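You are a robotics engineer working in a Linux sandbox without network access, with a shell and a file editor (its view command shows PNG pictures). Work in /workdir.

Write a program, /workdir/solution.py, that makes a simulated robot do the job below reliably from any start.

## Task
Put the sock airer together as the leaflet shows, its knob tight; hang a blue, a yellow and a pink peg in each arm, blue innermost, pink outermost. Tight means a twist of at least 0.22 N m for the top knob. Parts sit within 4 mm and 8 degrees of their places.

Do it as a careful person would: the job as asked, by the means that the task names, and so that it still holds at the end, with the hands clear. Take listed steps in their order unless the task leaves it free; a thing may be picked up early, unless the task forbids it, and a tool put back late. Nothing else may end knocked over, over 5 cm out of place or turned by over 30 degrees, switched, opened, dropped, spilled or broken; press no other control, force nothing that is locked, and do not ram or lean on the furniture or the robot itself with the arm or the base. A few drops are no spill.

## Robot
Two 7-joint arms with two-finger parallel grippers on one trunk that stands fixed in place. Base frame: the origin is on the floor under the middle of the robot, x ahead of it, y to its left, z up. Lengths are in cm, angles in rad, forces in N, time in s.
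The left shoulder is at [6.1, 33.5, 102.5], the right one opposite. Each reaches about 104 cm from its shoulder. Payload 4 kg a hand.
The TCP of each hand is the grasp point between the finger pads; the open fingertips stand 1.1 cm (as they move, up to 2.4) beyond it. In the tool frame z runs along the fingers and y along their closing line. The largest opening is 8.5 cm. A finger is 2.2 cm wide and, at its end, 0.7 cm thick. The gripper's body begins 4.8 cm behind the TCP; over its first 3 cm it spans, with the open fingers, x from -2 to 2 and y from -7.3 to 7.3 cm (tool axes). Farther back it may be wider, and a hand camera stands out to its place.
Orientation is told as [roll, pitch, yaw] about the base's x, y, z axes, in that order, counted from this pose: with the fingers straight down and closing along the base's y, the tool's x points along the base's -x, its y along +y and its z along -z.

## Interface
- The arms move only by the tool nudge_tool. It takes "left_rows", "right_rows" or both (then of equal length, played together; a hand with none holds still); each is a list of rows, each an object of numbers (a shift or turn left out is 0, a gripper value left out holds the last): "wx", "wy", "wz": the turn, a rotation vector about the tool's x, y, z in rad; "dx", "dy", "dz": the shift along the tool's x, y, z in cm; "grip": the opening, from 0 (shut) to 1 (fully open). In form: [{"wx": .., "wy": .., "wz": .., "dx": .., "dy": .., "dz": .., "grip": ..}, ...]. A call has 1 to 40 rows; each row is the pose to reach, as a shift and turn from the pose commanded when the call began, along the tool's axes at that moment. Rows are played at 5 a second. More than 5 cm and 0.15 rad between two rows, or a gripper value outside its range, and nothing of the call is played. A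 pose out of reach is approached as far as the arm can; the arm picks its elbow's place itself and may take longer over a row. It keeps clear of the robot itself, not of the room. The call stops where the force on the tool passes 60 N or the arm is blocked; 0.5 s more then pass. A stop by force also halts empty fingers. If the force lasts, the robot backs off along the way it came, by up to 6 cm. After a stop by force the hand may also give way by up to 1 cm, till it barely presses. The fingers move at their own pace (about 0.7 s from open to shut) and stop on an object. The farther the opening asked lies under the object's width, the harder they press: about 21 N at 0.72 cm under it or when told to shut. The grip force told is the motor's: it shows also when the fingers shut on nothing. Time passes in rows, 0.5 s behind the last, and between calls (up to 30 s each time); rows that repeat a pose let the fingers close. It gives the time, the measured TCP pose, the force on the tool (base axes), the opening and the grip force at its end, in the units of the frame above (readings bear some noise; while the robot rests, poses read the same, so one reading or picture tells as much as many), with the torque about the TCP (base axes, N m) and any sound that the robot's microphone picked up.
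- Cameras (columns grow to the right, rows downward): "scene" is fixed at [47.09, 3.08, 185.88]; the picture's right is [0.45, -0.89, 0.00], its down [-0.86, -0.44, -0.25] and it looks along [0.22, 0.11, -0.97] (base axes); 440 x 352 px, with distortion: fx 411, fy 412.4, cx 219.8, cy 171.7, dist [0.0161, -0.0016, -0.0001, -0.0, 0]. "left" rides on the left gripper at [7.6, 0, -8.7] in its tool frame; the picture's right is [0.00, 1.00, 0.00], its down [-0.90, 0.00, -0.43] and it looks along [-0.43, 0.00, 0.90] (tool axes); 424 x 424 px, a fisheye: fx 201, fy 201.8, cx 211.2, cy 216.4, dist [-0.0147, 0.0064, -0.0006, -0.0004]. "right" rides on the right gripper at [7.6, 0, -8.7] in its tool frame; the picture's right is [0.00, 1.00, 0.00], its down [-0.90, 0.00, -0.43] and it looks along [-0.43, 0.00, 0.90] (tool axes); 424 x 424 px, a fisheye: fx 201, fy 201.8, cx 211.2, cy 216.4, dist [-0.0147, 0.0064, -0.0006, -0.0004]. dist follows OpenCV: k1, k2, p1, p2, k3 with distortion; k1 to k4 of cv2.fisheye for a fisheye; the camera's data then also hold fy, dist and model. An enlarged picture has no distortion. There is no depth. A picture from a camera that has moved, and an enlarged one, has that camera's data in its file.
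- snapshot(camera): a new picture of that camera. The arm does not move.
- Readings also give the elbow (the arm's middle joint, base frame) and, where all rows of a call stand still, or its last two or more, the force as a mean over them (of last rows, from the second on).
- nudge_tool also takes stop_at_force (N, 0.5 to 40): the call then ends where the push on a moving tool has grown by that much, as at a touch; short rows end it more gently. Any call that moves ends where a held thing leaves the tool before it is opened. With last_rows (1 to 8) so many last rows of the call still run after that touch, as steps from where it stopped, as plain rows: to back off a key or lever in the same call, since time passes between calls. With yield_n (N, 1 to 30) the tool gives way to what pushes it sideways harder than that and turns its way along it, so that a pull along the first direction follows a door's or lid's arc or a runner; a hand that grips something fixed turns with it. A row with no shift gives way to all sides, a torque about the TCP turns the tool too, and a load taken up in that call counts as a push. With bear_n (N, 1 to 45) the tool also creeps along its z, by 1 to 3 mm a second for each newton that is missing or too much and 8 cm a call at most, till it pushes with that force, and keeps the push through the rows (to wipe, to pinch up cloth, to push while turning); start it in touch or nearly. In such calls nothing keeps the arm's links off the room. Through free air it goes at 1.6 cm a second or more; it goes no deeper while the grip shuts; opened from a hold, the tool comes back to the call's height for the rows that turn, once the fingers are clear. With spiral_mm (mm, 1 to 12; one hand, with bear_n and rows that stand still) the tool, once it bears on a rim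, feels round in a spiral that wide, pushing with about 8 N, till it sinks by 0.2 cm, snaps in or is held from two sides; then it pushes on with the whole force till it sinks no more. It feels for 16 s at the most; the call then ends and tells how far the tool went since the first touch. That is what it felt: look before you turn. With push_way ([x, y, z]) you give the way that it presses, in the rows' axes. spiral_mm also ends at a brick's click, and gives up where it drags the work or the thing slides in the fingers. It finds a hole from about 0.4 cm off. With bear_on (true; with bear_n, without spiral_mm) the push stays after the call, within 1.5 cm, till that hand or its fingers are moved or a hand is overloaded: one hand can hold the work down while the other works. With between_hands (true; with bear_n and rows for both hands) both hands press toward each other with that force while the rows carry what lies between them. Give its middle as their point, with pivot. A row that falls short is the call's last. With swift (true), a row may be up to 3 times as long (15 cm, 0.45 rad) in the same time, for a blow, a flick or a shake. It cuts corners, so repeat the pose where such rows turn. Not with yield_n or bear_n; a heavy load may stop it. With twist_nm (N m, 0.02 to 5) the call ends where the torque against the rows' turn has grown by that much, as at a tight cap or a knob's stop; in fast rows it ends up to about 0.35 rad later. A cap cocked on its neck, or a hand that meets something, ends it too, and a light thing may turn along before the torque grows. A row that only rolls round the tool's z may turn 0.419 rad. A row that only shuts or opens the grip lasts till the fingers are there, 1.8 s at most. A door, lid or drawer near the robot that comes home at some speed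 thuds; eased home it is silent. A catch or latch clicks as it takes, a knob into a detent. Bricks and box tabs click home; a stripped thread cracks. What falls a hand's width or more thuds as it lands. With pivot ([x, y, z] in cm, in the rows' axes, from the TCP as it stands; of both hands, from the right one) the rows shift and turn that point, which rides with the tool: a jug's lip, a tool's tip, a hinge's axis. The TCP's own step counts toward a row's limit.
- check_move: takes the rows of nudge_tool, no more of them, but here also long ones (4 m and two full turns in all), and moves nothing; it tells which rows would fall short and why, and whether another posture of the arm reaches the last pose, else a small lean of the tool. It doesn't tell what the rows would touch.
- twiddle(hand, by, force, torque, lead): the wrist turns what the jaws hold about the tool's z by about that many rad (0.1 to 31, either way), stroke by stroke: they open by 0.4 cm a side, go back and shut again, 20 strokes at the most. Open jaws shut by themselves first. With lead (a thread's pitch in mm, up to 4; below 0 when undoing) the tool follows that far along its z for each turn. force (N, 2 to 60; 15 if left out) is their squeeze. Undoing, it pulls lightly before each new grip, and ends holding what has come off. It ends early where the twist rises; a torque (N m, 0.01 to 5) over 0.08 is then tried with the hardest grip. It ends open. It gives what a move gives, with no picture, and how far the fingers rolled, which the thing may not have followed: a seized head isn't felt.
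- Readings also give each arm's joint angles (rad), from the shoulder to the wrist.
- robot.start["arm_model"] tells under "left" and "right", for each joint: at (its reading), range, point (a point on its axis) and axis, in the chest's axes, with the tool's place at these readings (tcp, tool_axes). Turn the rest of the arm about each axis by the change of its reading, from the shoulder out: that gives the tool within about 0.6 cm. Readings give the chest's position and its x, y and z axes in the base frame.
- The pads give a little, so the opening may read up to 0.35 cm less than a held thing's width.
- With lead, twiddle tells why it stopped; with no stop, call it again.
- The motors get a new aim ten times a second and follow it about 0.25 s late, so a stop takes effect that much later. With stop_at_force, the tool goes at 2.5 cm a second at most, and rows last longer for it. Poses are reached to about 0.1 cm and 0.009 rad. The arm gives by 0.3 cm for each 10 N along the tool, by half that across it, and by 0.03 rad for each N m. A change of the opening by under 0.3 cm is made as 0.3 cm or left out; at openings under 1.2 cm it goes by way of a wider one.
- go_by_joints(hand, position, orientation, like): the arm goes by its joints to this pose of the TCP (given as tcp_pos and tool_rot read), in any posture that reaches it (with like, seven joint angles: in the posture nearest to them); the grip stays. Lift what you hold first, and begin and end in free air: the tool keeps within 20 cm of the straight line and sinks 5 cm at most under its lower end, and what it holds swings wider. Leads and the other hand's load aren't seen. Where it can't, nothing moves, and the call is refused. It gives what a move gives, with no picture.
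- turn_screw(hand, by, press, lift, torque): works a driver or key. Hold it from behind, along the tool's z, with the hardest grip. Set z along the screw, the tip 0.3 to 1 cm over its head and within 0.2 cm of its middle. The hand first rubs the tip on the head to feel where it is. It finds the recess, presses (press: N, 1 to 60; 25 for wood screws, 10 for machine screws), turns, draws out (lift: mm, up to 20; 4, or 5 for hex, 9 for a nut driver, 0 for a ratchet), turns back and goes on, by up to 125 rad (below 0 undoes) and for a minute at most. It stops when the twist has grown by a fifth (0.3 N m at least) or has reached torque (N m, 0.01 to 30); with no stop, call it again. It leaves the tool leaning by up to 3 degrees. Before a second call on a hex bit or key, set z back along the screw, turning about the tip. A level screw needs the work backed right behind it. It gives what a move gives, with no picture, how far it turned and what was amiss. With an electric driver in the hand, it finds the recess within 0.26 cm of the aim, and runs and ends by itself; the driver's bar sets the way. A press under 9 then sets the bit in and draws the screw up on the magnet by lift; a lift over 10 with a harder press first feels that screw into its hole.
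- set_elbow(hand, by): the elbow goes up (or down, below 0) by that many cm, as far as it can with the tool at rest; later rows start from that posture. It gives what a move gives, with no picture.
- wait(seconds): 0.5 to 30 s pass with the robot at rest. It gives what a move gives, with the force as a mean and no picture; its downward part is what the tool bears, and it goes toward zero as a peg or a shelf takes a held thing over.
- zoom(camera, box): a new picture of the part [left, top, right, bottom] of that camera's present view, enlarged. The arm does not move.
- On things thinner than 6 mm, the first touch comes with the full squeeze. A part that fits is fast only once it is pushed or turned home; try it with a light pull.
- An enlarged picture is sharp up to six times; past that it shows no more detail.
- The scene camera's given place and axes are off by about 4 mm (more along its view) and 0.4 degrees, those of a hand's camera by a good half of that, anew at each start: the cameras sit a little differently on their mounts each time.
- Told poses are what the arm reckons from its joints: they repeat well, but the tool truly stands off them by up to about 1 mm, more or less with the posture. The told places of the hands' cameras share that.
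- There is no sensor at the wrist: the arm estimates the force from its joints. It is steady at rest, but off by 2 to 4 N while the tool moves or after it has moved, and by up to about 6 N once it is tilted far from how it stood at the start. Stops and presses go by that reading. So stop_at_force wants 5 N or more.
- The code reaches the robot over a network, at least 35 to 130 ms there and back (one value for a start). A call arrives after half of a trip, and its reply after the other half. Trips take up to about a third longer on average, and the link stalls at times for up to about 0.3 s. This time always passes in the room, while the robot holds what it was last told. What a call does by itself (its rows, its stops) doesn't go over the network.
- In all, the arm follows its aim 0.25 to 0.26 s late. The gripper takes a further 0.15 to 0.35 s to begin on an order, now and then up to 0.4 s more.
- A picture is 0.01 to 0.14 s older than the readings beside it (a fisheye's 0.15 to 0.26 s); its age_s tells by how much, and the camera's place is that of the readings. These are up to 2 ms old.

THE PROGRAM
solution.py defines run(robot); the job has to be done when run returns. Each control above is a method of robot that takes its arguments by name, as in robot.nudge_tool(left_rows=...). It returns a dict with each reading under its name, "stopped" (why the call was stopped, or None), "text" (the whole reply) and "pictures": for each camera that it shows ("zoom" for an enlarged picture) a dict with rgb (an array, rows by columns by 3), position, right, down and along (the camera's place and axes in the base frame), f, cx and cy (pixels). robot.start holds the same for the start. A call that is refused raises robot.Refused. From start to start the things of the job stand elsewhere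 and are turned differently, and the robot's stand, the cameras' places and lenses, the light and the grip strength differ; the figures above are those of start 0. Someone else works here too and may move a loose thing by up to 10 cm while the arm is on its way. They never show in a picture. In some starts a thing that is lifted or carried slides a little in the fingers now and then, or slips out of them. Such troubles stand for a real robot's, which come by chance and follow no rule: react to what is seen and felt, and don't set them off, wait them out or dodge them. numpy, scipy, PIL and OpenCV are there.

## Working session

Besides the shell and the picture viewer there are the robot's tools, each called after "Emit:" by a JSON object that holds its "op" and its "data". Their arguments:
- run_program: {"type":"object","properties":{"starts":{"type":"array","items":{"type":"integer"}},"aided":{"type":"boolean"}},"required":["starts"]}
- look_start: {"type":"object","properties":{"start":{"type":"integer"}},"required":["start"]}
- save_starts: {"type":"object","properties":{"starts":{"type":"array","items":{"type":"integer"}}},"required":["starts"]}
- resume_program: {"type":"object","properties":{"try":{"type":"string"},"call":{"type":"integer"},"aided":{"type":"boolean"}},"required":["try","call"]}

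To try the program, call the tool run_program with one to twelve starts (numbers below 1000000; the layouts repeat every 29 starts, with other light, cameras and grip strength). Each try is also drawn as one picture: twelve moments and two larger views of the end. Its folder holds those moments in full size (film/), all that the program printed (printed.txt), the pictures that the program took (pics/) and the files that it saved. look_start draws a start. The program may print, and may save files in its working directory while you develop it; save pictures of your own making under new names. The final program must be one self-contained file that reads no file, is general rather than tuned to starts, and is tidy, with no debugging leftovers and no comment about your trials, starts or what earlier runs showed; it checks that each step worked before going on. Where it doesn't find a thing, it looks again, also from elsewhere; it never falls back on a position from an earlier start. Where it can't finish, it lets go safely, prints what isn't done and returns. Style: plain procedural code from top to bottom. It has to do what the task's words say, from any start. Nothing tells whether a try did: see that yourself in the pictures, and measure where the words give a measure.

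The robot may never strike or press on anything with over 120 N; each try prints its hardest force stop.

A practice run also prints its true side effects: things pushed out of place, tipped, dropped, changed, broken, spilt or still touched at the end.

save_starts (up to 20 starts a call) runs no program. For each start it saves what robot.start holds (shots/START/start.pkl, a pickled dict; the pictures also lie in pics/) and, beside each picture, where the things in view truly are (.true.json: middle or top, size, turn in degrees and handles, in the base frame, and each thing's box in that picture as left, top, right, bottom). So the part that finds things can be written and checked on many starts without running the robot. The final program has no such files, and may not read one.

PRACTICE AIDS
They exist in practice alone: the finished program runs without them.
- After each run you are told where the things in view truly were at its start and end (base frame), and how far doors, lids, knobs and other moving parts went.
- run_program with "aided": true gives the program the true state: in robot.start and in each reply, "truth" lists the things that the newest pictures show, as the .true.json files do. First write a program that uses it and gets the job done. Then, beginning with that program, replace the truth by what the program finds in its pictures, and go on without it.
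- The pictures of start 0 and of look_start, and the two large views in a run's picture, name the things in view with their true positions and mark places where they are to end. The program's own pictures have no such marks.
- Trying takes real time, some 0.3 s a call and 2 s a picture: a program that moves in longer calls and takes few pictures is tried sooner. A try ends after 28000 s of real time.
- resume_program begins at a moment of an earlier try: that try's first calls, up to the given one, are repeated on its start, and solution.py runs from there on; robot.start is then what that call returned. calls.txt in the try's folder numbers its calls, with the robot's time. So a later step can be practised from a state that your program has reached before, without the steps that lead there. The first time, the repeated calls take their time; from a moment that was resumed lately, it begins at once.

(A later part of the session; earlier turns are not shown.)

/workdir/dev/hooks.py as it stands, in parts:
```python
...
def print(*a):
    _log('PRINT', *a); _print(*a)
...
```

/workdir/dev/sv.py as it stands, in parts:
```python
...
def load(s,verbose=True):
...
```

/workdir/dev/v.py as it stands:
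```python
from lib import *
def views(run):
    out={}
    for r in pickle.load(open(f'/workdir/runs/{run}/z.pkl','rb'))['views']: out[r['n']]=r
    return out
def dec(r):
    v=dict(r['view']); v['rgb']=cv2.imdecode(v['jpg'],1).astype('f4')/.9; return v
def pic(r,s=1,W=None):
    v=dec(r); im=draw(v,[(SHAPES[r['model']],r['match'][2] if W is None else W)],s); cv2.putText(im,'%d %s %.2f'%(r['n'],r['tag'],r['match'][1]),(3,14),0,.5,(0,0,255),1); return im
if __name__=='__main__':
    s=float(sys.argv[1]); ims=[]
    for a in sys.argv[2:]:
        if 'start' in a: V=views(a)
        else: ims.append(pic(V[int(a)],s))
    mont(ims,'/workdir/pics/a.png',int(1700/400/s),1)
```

```bash
cd /workdir && python - <<'E'
import sys; sys.path.insert(0,'dev')
from v import *
V=views('019_start7'); W=views('019_start4')
a=[pic(V[n]) for n in (99,140,133,152)]
im=lambda f,s: cv2.resize(cv2.imread(f)[...,::-1],(s,s),interpolation=cv2.INTER_AREA)
top=np.hstack(a); bot=np.hstack([im('runs/019_start4/s15.jpg',800),im('runs/019_start0/s1.jpg',800)])
cv2.imwrite('pics/a.png',np.vstack([top,bot])[...,::-1])
E
cat runs/019_start0/log.txt | head -5; dev/lg 019_start7 400 495 150 | grep -E "peg#.* t|off seat|rise|PRINT|moved|thud|host" | grep -v loose | cut -d' ' -f2,4- | tail -22
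```

```text
   1     10   ! go_by_joints left None None  [15.61, 60.93, 106.53] F [0.9, 1.2, 1.1] M [-0.13, 0.2, 0.11]
   3     18   ! go_by_joints right None None  [25.36, -55.22, 106.53] F [1.5, 1.8, 0.8] M [-0.28, 0.33, 0.06]
  30     19 survey s1 scene cpu 24 missing ['board', 'hub', 'blue peg', 'blue peg', 'yellow peg', 'yellow peg', 'pink peg', 'pink peg', 'arm', 'arm', 'knob']
  30     19 PRINT 8, in <lambda>
    globals()[name] = lambda *a, **k: f(g, *a, **k)
401 v86 host left q0.84 e15.9 arm#19 [69.97 16.62 89.3] y-13.7 t0.1 ERR [-0.03 0.02 -0.] y0 t0
402 v87 seated left q0.50 e1.3 blue peg#6 [68.23 17.04 89.54] y-13.6 t0.1 ERR [0.03 -0.06 0.44] y0 t-1
402 rise 0.44
406 v88 host left q0.82 e15.1 arm#19 [69.97 16.61 89.3] y-13.8 t0.1 ERR [-0.03 0.01 -0.] y0 t0
407 v89 seated left q0.52 e1.4 blue peg#6 [68.22 17.04 89.58] y-13.8 t0.1 ERR [0.02 -0.06 0.48] y0 t-1
407 rise 0.47
415 v90 host left q0.79 e14.5 arm#19 [69.97 16.54 89.3] y-14.0 t0.1 ERR [0.07 -0.06 -0.] y0 t0
416 v91 seated left q0.40 e0.6 blue peg#6 [68.22 16.98 89.68] y-14.0 t0.1 ERR [0.02 -0.02 0.58] y-0 t-3
416 rise 0.58
416 PRINT Trying again: the blue peg does not go home.
447 v93 host left q0.82 e15.6 arm#19 [69.96 16.55 89.3] y-13.9 t0.1 ERR [0.06 -0.05 -0.] y0 t0
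448 v94 seated left q0.49 e1.2 blue peg#6 [68.22 16.99 89.62] y-13.7 t0.2 ERR [0.02 -0.01 0.52] y0 t-3
448 rise 0.52
456 v95 host left q0.83 e15.5 arm#19 [69.94 16.56 89.3] y-14.0 t0.1 ERR [0.04 -0.04 -0.] y-0 t0
457 v96 seated left q0.43 e0.8 blue peg#6 [68.2 17. 89.63] y-13.6 t0.2 ERR [-0. -0.1 0.53] y0 t-3
457 rise 0.52
457 PRINT Trying again: the blue peg does not go home.
492 v98 host left q0.81 e15.2 arm#19 [69.98 16.58 89.3] y-14.0 t0.2 ERR [0.08 -0.02 -0.] y0 t0
493 v99 seated left q0.49 e1.2 blue peg#6 [68.24 17.02 89.68] y-13.8 t0.1 ERR [0.04 -0.08 0.58] y0 t-3
493 rise 0.58
```

View /workdir/pics/a.png

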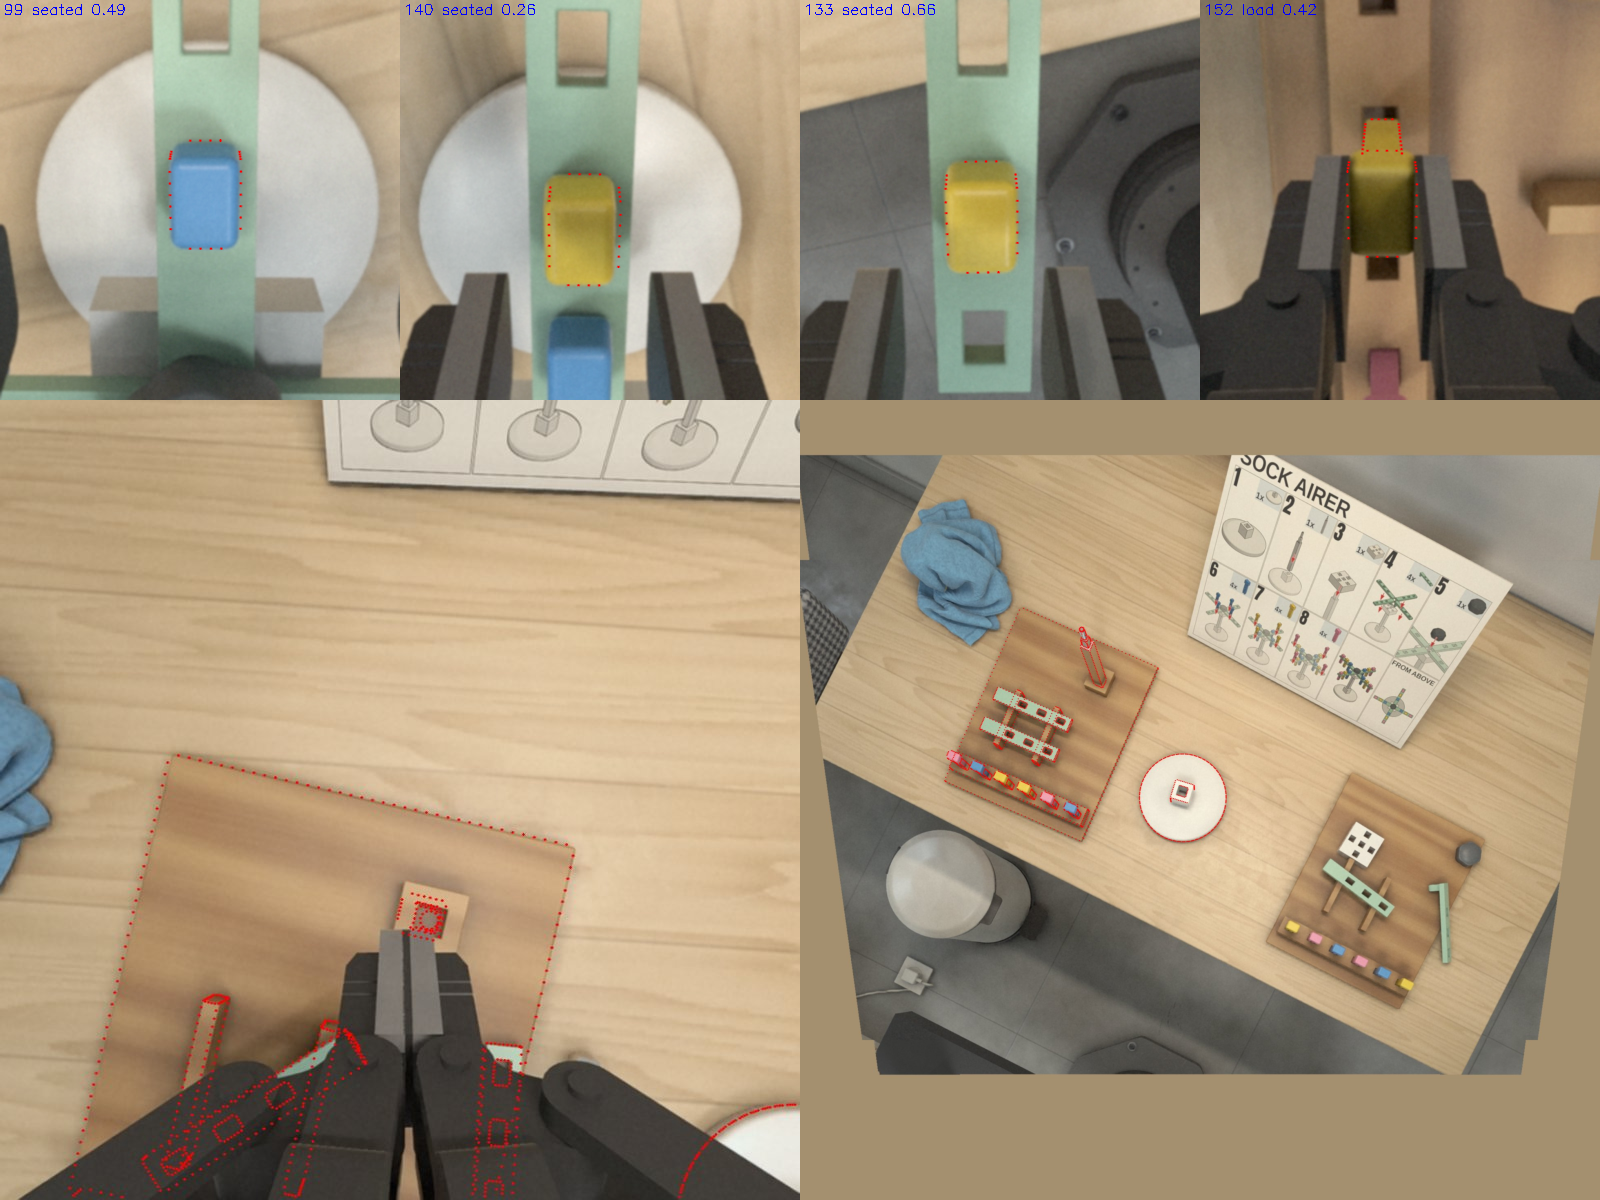

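```bash
cd /workdir && for r in 1 2 4 5 7; do dev/lg 019_start$r 0 9999 150 | grep -B1 -E "moved|held thing" | grep -v "^--" | cut -d' ' -f2,4- | sed "s/^/$r: /" | head -24; done; python - <<'E'
import cv2,numpy as np,pickle
v,_=pickle.load(open('runs/019_start4/s13.pkl','rb')); print(v['rgb'].shape)
cv2.imwrite('pics/a.png',v['rgb'][700:1350,400:1200,::-1])
E
```

```text
1: 471 v92 load right q0.61 e4.7 knob#21 [59.2 12.98 93.5] y-145.8 t2.1
1: 471 moved in hand [0.03 0. -0.] [0.05 -2.03 -0.01] op 4.03
1: 598 v119 load left q0.39 e0.5 blue peg#8 [65.99 15.15 95.34] y-28.6 t34.9 ERR [-1.21 0.75 0.34] y0 t34
1: 598 moved in hand [0.29 0. 0.16] [0.03 -34.77 0.02] op 1.41
1: 653 v128 load right q0.38 e0.4 blue peg#7 [58.8 7.44 94.45] y-117.2 t2.2
1: 653 moved in hand [-0. 0.01 -0.01] [-0.17 -2.06 0.02] op 1.41
2: 154 v30 load left q0.78 e16.3 arm#18 [68.17 10.54 92.14] y-14.5 t2.3 ERR [-0.03 0.04 0.04] y1 t-3
2: 154 moved in hand [-0. 0. -0.02] [-0.04 -2.2 0.2] op 2.25
2: 298 v64 load right q0.67 e8.0 arm#20 [53.04 14.41 91.92] y165.1 t3.5 ERR [-0.06 -0.09 0.02] y0 t-8
2: 298 moved in hand [0.05 -0. 0.07] [-0.02 3.65 0.07] op 2.19
4: 116 way post left cost 0.1 g0 at [-0.01 -0.49 13.61] z [0. 0.26 -0.97] y [1. -0. 0.] hold 0.1
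4: 117 ! row 9 the held thing left the tool; the commanded pose is now the measured one thud [67.36, 19.86, 94.79] F [-1.2, -0.2, 0.3] M [-0.1, -0.0
7: 206 v44 load right q0.66 e8.0 arm#20 [54.46 20.35 91.97] y166.6 t1.6 ERR [-0.04 0.05 -0.13] y1 t-4
7: 206 moved in hand [-0.03 -0.01 0.02] [-0.1 1.57 0.26] op 2.23
7: 868 v154 load left q0.40 e0.6 yellow peg#12 [67.34 13.29 95.22] y166.0 t28.7 ERR [-1.16 0.29 0.32] y0 t29
7: 868 moved in hand [0.22 0. 0.16] [-0. -28.66 0.01] op 1.39
7: 2460 load left q0.53 e2.1 pink peg#14 [60.31 31.28 94.88] y78.5 t0.8 ERR [0.01 -0.12 0.08] y1 t1
7: 2460 in hand [0.11 0. 0.11] [-0.16 -0.73 0.02] op 1.39
(1960, 1960, 3)
```

View /workdir/pics/a.png

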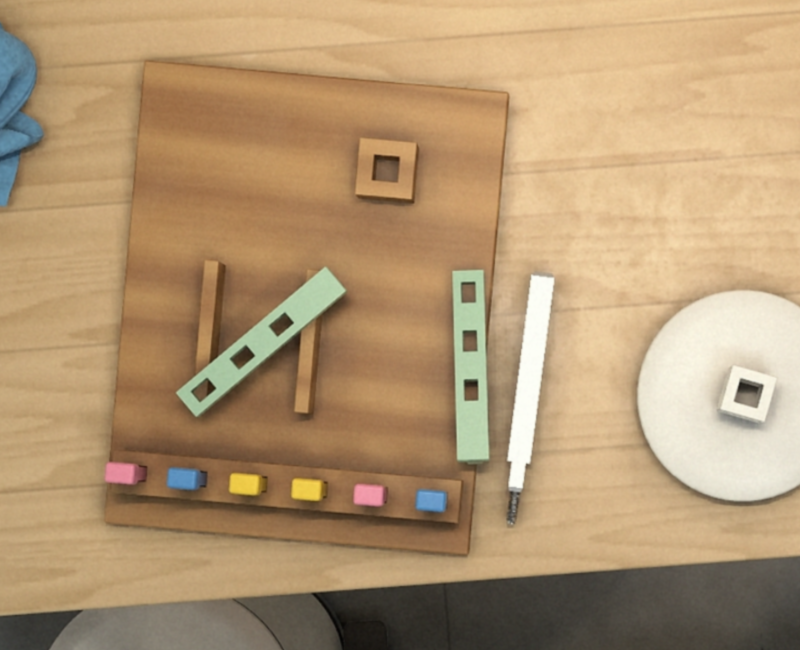

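```bash
cd /workdir && wc -l src/* && cat src/00_head.py src/10_models.py src/12_parts.py
```

```text
  158 src/00_head.py
   48 src/10_models.py
  115 src/12_parts.py
  171 src/20_fit.py
  256 src/30_robot.py
  255 src/40_survey.py
  264 src/50_plan.py
  173 src/60_move.py
  365 src/70_act.py
 1805 total
"""Builds the sock airer: post, hub, four arms, knob, then the blue, yellow and pink pegs.

Parts are found by colour in the scene camera and measured by fitting their edges in the
hand cameras. Lengths are in cm; a pose is a 4 x 4 matrix in the base frame.
"""
import collections
import itertools

import cv2
import numpy as np
from scipy.spatial.transform import Rotation

HANDS = ("left", "right")
OTHER = {"left": "right", "right": "left"}
X, Y, Z = np.eye(3)
DOWN = np.diag([-1.0, 1.0, -1.0])
DEG = np.pi / 180
NO_BOXES = np.zeros((0, 15))

SIDE = {"left": 1, "right": -1}
SHOULDER = {hand: np.array([6.1, 33.5 * SIDE[hand], 102.5]) for hand in HANDS}
UPPER_ARM, FOREARM, WRIST_TO_TOOL = 42.1, 31.4, 30.95
STRETCH = 71.3
GIVE = 0.08  # how far the arm yields to each newton
FULL_OPENING = 8.5
TABLE = 72.0
BOARD = TABLE + 0.9

# What is known of the robot and of the things on the table.
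state = {}
Match = collections.namedtuple("Match", "evidence share pose")


class Setback(Exception):
    """A step did not work; the caller looks again and tries anew."""


# ---------------------------------------------------------------- geometry

def unit(v):
    v = np.asarray(v, float)
    return v / (np.linalg.norm(v, axis=-1, keepdims=True) + 1e-12)


def length(v):
    return np.linalg.norm(v, axis=-1)


def turn(vector):
    return cv2.Rodrigues(np.asarray(vector, float))[0]


def turn_vector(rotation):
    return Rotation.from_matrix(rotation).as_rotvec()


def turn_onto(a, b):
    """The shortest turn, as a vector, that takes direction a to direction b."""
    axis = np.cross(a, b)
    return unit(axis) * np.arctan2(length(axis), a @ b)


def pose(position=(0, 0, 0), rotation=np.eye(3)):
    result = np.eye(4)
    result[:3, :3] = rotation
    result[:3, 3] = position
    return result


def spin(angle):
    return pose(rotation=turn(Z * angle))


def inverse(poses):
    return np.linalg.inv(poses)


def shifted(poses, offset):
    result = np.array(poses)
    result[..., :3, 3] += offset
    return result


def apply(frame, points):
    return np.asarray(points, float) @ frame[:3, :3].T + frame[:3, 3]


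def blend(a, b, share):
    rotation = a[:3, :3] @ turn(share * turn_vector(a[:3, :3].T @ b[:3, :3]))
    return pose(a[:3, 3] + share * (b[:3, 3] - a[:3, 3]), rotation)


def apart(a, b):
    """Distance and angle between two poses."""
    cosine = (np.trace(a[:3, :3].T @ b[:3, :3]) - 1) / 2
    return length(a[:3, 3] - b[:3, 3]), np.arccos(np.clip(cosine, -1, 1))


def boxes(*spans):
    """Boxes from (x0, x1, y0, y1, z0, z1); each is a row of middle, half sizes and axes."""
    spans = np.array(spans, float).reshape(-1, 3, 2)
    half = np.abs(spans[..., 1] - spans[..., 0]) / 2
    return np.c_[spans.mean(2), half, np.tile(np.eye(3).ravel(), (len(spans), 1))]


def placed(frames, solids):
    """The boxes moved into a frame, or into each of several."""
    frames = np.reshape(frames, (-1, 4, 4))
    turns = frames[:, :3, :3].transpose(0, 2, 1)
    middles = solids[:, :3] @ turns + frames[:, None, :3, 3]
    axes = solids[:, 6:].reshape(-1, 3) @ turns
    return np.c_[middles.reshape(-1, 3), np.tile(solids[:, 3:6], (len(frames), 1)), axes.reshape(-1, 9)]


def grown(solids, margin):
    return np.c_[solids[:, :3], solids[:, 3:6] + margin, solids[:, 6:]]


def corners(solids):
    signs = np.array(list(itertools.product((-1, 1), repeat=3)))
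    return solids[:, None, :3] + (signs * solids[:, None, 3:6]) @ solids[:, 6:].reshape(-1, 3, 3)


def gaps(first, second, enough):
    """For each of the first boxes, its least gap to the second ones; below 0 where they overlap."""
    if len(first) > 2000:
        return np.concatenate([gaps(some, second, enough) for some in np.array_split(first, len(first) // 1000)])
    offsets = first[None, :, :3] - second[:, None, :3]
    local = offsets @ second[:, 6:].reshape(-1, 3, 3).transpose(0, 2, 1)
    rough = length(np.maximum(np.abs(local) - second[:, None, 3:6], 0)) - length(first[:, 3:6])
    j, i = np.nonzero(rough < enough)
    a, b = first[i, 6:].reshape(-1, 3, 3), second[j, 6:].reshape(-1, 3, 3)
    axes = np.concatenate([a, b, unit(np.cross(a[:, :, None], b[:, None]).reshape(-1, 9, 3))], 1)
    spaces = np.abs(axes @ offsets[j, i, :, None])
    spaces -= np.abs(axes @ a.transpose(0, 2, 1)) @ first[i, 3:6, None]
    spaces -= np.abs(axes @ b.transpose(0, 2, 1)) @ second[j, 3:6, None]
    result = np.full(len(first), float(enough))
    np.minimum.at(result, i, np.where(length(axes) > 0.5, spaces[..., 0], -np.inf).max(1))
    return result


def clearance(first, second, enough=4.0):
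    return gaps(first, second, enough).min(initial=enough)


def hidden(points, eye, solids):
    """Which of the points have a box between them and the eye."""
    if not len(solids) or not len(points):
        return np.zeros(len(points), bool)
    axes = solids[:, 6:].reshape(-1, 3, 3).transpose(0, 2, 1)
    start = (points[None] - solids[:, None, :3]) @ axes
    way = (eye - points)[None] @ axes + 1e-9
    reach = solids[:, None, 3:6] / np.abs(way)
    enter = (-start / way - reach).max(2)
    leave = (-start / way + reach).min(2)
    return ((enter < leave) & (leave > 0) & (enter < 1)).any(0)


# ---------------------------------------------------------------- shapes of the parts

def rectangle(half_x, half_y, z, x=0.0, y=0.0):
    return np.array([(1, -1, 0), (1, 1, 0), (-1, 1, 0), (-1, -1, 0)]) * (half_x, half_y, 0) + (x, y, z)


def circle(radius, z, count=24, lobes=0.0):
    angles = (np.arange(count) + 0.5) * 2 * np.pi / count
    radii = radius + lobes * np.cos(6 * angles)
    return np.c_[radii * np.cos(angles), radii * np.sin(angles), np.full(count, z)]


def edge(start, end, face_a, face_b, rounding):
    """Samples of one edge; each is a row of point, stretch of edge, both faces' normals and rounding."""
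    size = length(end - start)
    count = max(int(round(4.5 * size ** 0.65)), 1) if size > 0.6 else 1
    points = start + (end - start) * ((np.arange(count) + 0.8) / (count + 0.6))[:, None]
    return np.c_[points, np.tile(np.r_[(end - start) / count, face_a, face_b, rounding], (count, 1))]


def loft(rings, rounding=0.0, ribs=True, skip=()):
    """The edges of a body that joins the rings, lowest first, less the rings in skip."""
    rings = np.array(rings)
    nexts = np.roll(rings, -1, 1)
    walls = unit(np.cross(nexts[:-1] - rings[:-1], rings[1:] - rings[:-1]))
    faces = np.concatenate([[walls[0] * 0 - Z], walls, [walls[0] * 0 + Z]])
    edges = []
    for level, corner in np.ndindex(rings.shape[:2]):
        here = rings[level, corner]
        if level not in skip:
            edges.append(edge(here, nexts[level, corner], *faces[level:level + 2, corner], rounding))
        if ribs and level < len(walls):
            sides = walls[level, corner - 1], walls[level, corner]
            edges.append(edge(here, rings[level + 1, corner], *sides, rounding))
    return np.concatenate(edges)


def rim(ring, face):
    """The edges of a hole's mouth."""
    return np.concatenate([edge(a, b, face, unit(np.cross(Z, b - a)), 0.0)
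                           for a, b in zip(ring, np.roll(ring, -1, 0))])


def block(half_x, half_y, low, high, rounding=0.0, x=0.0, y=0.0, skip=()):
    rings = [rectangle(half_x - rounding, half_y - rounding, z, x, y) for z in (low + rounding, high - rounding)]
    return loft(rings, rounding, skip=skip)


def shape(edges, solids, inset=0.05):
    """A part's edges, the boxes that it fills, and slightly smaller ones that block the view."""
    edges = np.concatenate(edges)
    middle = (edges[:, :3].min(0) + edges[:, :3].max(0)) / 2
    return {"edges": edges, "solids": solids, "core": grown(solids, -inset), "middle": middle,
            "radius": length(edges[:, :3] - middle).max()}


def foot_shape():
    disc = loft([circle(7.0, 0.5, 60), circle(7.0, 1.3, 60)], 0.5, ribs=False)
    edges = [disc, block(1.59, 1.59, 2.2, 5.2, skip=(0,)), rim(rectangle(0.83, 0.83, 5.2), Z)]
    plates = [placed(spin(angle), boxes((-7, 7, -2.9, 2.9, 0, 1.8))) for angle in np.arange(4) * np.pi / 4]
    result = shape(edges, np.concatenate([boxes((-1.6, 1.6, -1.6, 1.6, 0, 5.2))] + plates))
    return {**result, "core": result["core"][:1]}


def post_shape():
    body = loft([rectangle(0.62, 0.62, 0), rectangle(0.8, 0.8, 0.3), rectangle(0.8, 0.8, 13.5)])
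    spigot = loft([rectangle(0.5, 0.5, 13.5), rectangle(0.5, 0.5, 15.3), rectangle(0.39, 0.39, 15.7)], skip=(0,))
    stud = loft([rectangle(0.001, 0.001, 15.8), rectangle(0.001, 0.001, 17.7)], 0.38, skip=(0, 1))
    crown = loft([circle(0.38, 17, 12), circle(0.38, 17.8, 12), circle(0.3, 17.9, 12)], ribs=False, skip=(0,))
    solids = boxes((-0.8, 0.8, -0.8, 0.8, 0.2, 13.5), (-0.5, 0.5, -0.5, 0.5, 13, 15.3),
                   (-0.32, 0.32, -0.32, 0.32, 15, 17.9))
    return shape([body, rim(rectangle(0.5, 0.5, 13.5)[::-1], Z), spigot, stud, crown], solids)


def hub_shape():
    holes = [(0.51, 0, 0), (0.53, 1.9, 0), (0.53, -1.9, 0), (0.53, 0, 1.9), (0.53, 0, -1.9)]
    rims = [rim(rectangle(half, half, 1.1 * side, x, y), side * Z) for half, x, y in holes for side in (1, -1)]
    return shape([block(2.8, 2.8, -1.1, 1.1)] + rims, boxes((-2.8, 2.8, -2.8, 2.8, -1.1, 1.1)))


def arm_shape():
    rims = [rim(rectangle(0.75, 0.5, 0.4 * side, x), side * Z) for x in SLOTS.values() for side in (1, -1)]
    rings = [rectangle(half, half, z, TENON) for half, z in ((0.4, -2.4), (0.51, -2.15), (0.51, -0.4))]
    solids = boxes((-6.8, 6.8, -1.1, 1.1, -0.4, 0.4), (TENON - 0.5, TENON + 0.5, -0.5, 0.5, -2.3, 0))
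    return shape([block(6.8, 1.1, -0.4, 0.4), loft(rings, skip=(2,))] + rims, solids)


def knob_shape():
    base = loft([circle(2.0, z, 48, 0.09) for z in (0, 1)], ribs=False, skip=(1,))
    top = loft([circle(1.9, z, 48, 0.09) for z in (0, 1.5)], 0.1, ribs=False, skip=(0,))
    flanks = loft([circle(1.85, z, 48, 0.09) for z in (0, 1.45)], 0.15, skip=(0, 1))
    plates = [placed(spin(angle), boxes((-1.05, 1.05, -1.9, 1.9, 0, 1.6))) for angle in np.arange(3) * np.pi / 3]
    return shape([base, top, flanks, rim(circle(0.5, 0, 12), -Z)], np.concatenate(plates + [boxes((-1, 1, -1, 1, 0, 2.2))]), 0.2)


def peg_shape():
    shank = loft([rectangle(0.54, 0.45, -6), rectangle(0.7, 0.45, -5.05), rectangle(0.7, 0.45, -1.4)], skip=(1, 2))
    solids = boxes((-1, 1, -0.7, 0.7, -1.4, 0), (-0.65, 0.65, -0.45, 0.45, -6, 0))
    return shape([block(1, 0.7, -1.4, 0, 0.22), shank], solids, 0.12)


def blocks_shape(*spans):
    edges = [block((x1 - x0) / 2, (y1 - y0) / 2, z0, z1, 0, (x0 + x1) / 2, (y0 + y1) / 2)
             for x0, x1, y0, y1, z0, z1 in spans]
    return shape(edges, boxes(*spans))


def fingers_shape():
    """The outline of the open gripper as its camera sees it."""
    lines = np.array([[(-1.1, 4.285, -2.6), (-1.1, 4.285, 0.5)], [(1.1, 4.95, -2.6), (1.1, 4.95, 0.5)],
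                      [(1.03, 4.4, 0.85), (1.03, 5.01, 0.85)], [(-0.6, 4.285, 1.1), (0.6, 4.285, 1.1)],
                      [(0.886, 0.8, -4.8), (0.886, 1.5, -4.8)], [(-1.7, 4.73, -2.55), (-1.7, 3.33, -4.1)]])
    return shape([edge(a, b, X, -X, 0) for a, b in np.r_[lines, lines * (1, -1, 1)]], NO_BOXES)


def joined(pieces):
    """One shape from pairs of a shape and its pose."""
    edges = [np.c_[apply(where, model["edges"][:, :3]),
                   (model["edges"][:, 3:12].reshape(-1, 3, 3) @ where[:3, :3].T).reshape(-1, 9),
                   model["edges"][:, 12]] for model, where in pieces]
    return shape(edges, np.concatenate([placed(where, model["core"]) for model, where in pieces]), 0)


SLOTS = {"blue": -1.8, "yellow": 1.7, "pink": 5.2}
TENON = -6.1
SHAPES = {"foot": foot_shape(), "post": post_shape(), "hub": hub_shape(), "arm": arm_shape(),
          "knob": knob_shape(), "peg": peg_shape(), "fingers": fingers_shape(),
          "stand": blocks_shape((-1.8, 1.8, -1.8, 1.8, 0, 1.7)),
          "board": blocks_shape((-13, 13, -3.7, 29.2, -0.9, 0), (-12.25, 12.25, -1.5, 1.5, 0, 1.95),
                                (-6.85, -5.95, 5.25, 15.15, 0, 2.4), (0.25, 1.15, 5.25, 15.15, 0, 2.4))}
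SHAPES["hub on post"] = joined([(SHAPES["hub"], np.eye(4)), (SHAPES["post"], pose(-14.6 * Z))])
RACK_PLACES = [pose((4.2 * k - 10.5, 0, 6)) for k in range(6)]
STAND_PLACE = pose((5, 22.7, 0))


def fingertip(opening):
    """How far the fingertips stand beyond the tool's point."""
    return 1.1 + 0.93 * (np.sqrt(5.71 ** 2 - (opening / 2 - 0.49) ** 2) - 4.30)


def hand_solids(opening, closed=None):
    """The gripper as boxes in the tool's frame; with closed, all that it sweeps while it shuts that far."""
    closed = opening if closed is None else closed
    inner, outer, tip = closed / 2, opening / 2, fingertip(closed)
    finger = boxes((-0.8, 0.8, inner, outer + 0.7, tip - 1, tip),
                   (-1.1, 1.1, inner, outer + 0.7, tip - 3.8, tip - 0.3),
                   (-0.75, 0.75, inner, outer + 1.35, tip - 4.8, tip - 0.75),
                   (-1.9, 1.9, inner, outer + 3.05, tip - 7.5, tip - 4.3))
    body = boxes((-2, 2, -6.6, 6.6, -9.5, -4.8), (-3.8, 3.8, -4.3, 4.3, -15, -6.5),
                 (-4.7, 4.7, -4.7, 4.7, -35, -15), (-5.7, -3, -2, 2, -11, -6.3),
                 (6.7, 10.1, -1.4, 1.4, -12, -8.3), (3, 8.5, -4.6, 4.6, -19, -12))
    return np.concatenate([finger, placed(spin(np.pi), finger), body])


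def finger_screens(opening):
    """What the gripper hides from its own camera."""
    inner, tip = opening / 2, fingertip(opening)
    finger = boxes((-1.15, 1.15, inner + 0.1, inner + 0.8, tip - 4, tip + 0.05),
                   (-0.8, 0.8, inner + 0.1, inner + 1.4, tip - 4.8, tip - 0.6),
                   (-1.9, 1.9, inner + 0.1, inner + 3.05, tip - 7.5, tip - 4.6))
    return np.concatenate([finger, placed(spin(np.pi), finger), boxes((-2, 2, -6.6, 6.6, -9.5, -5.35))])
```

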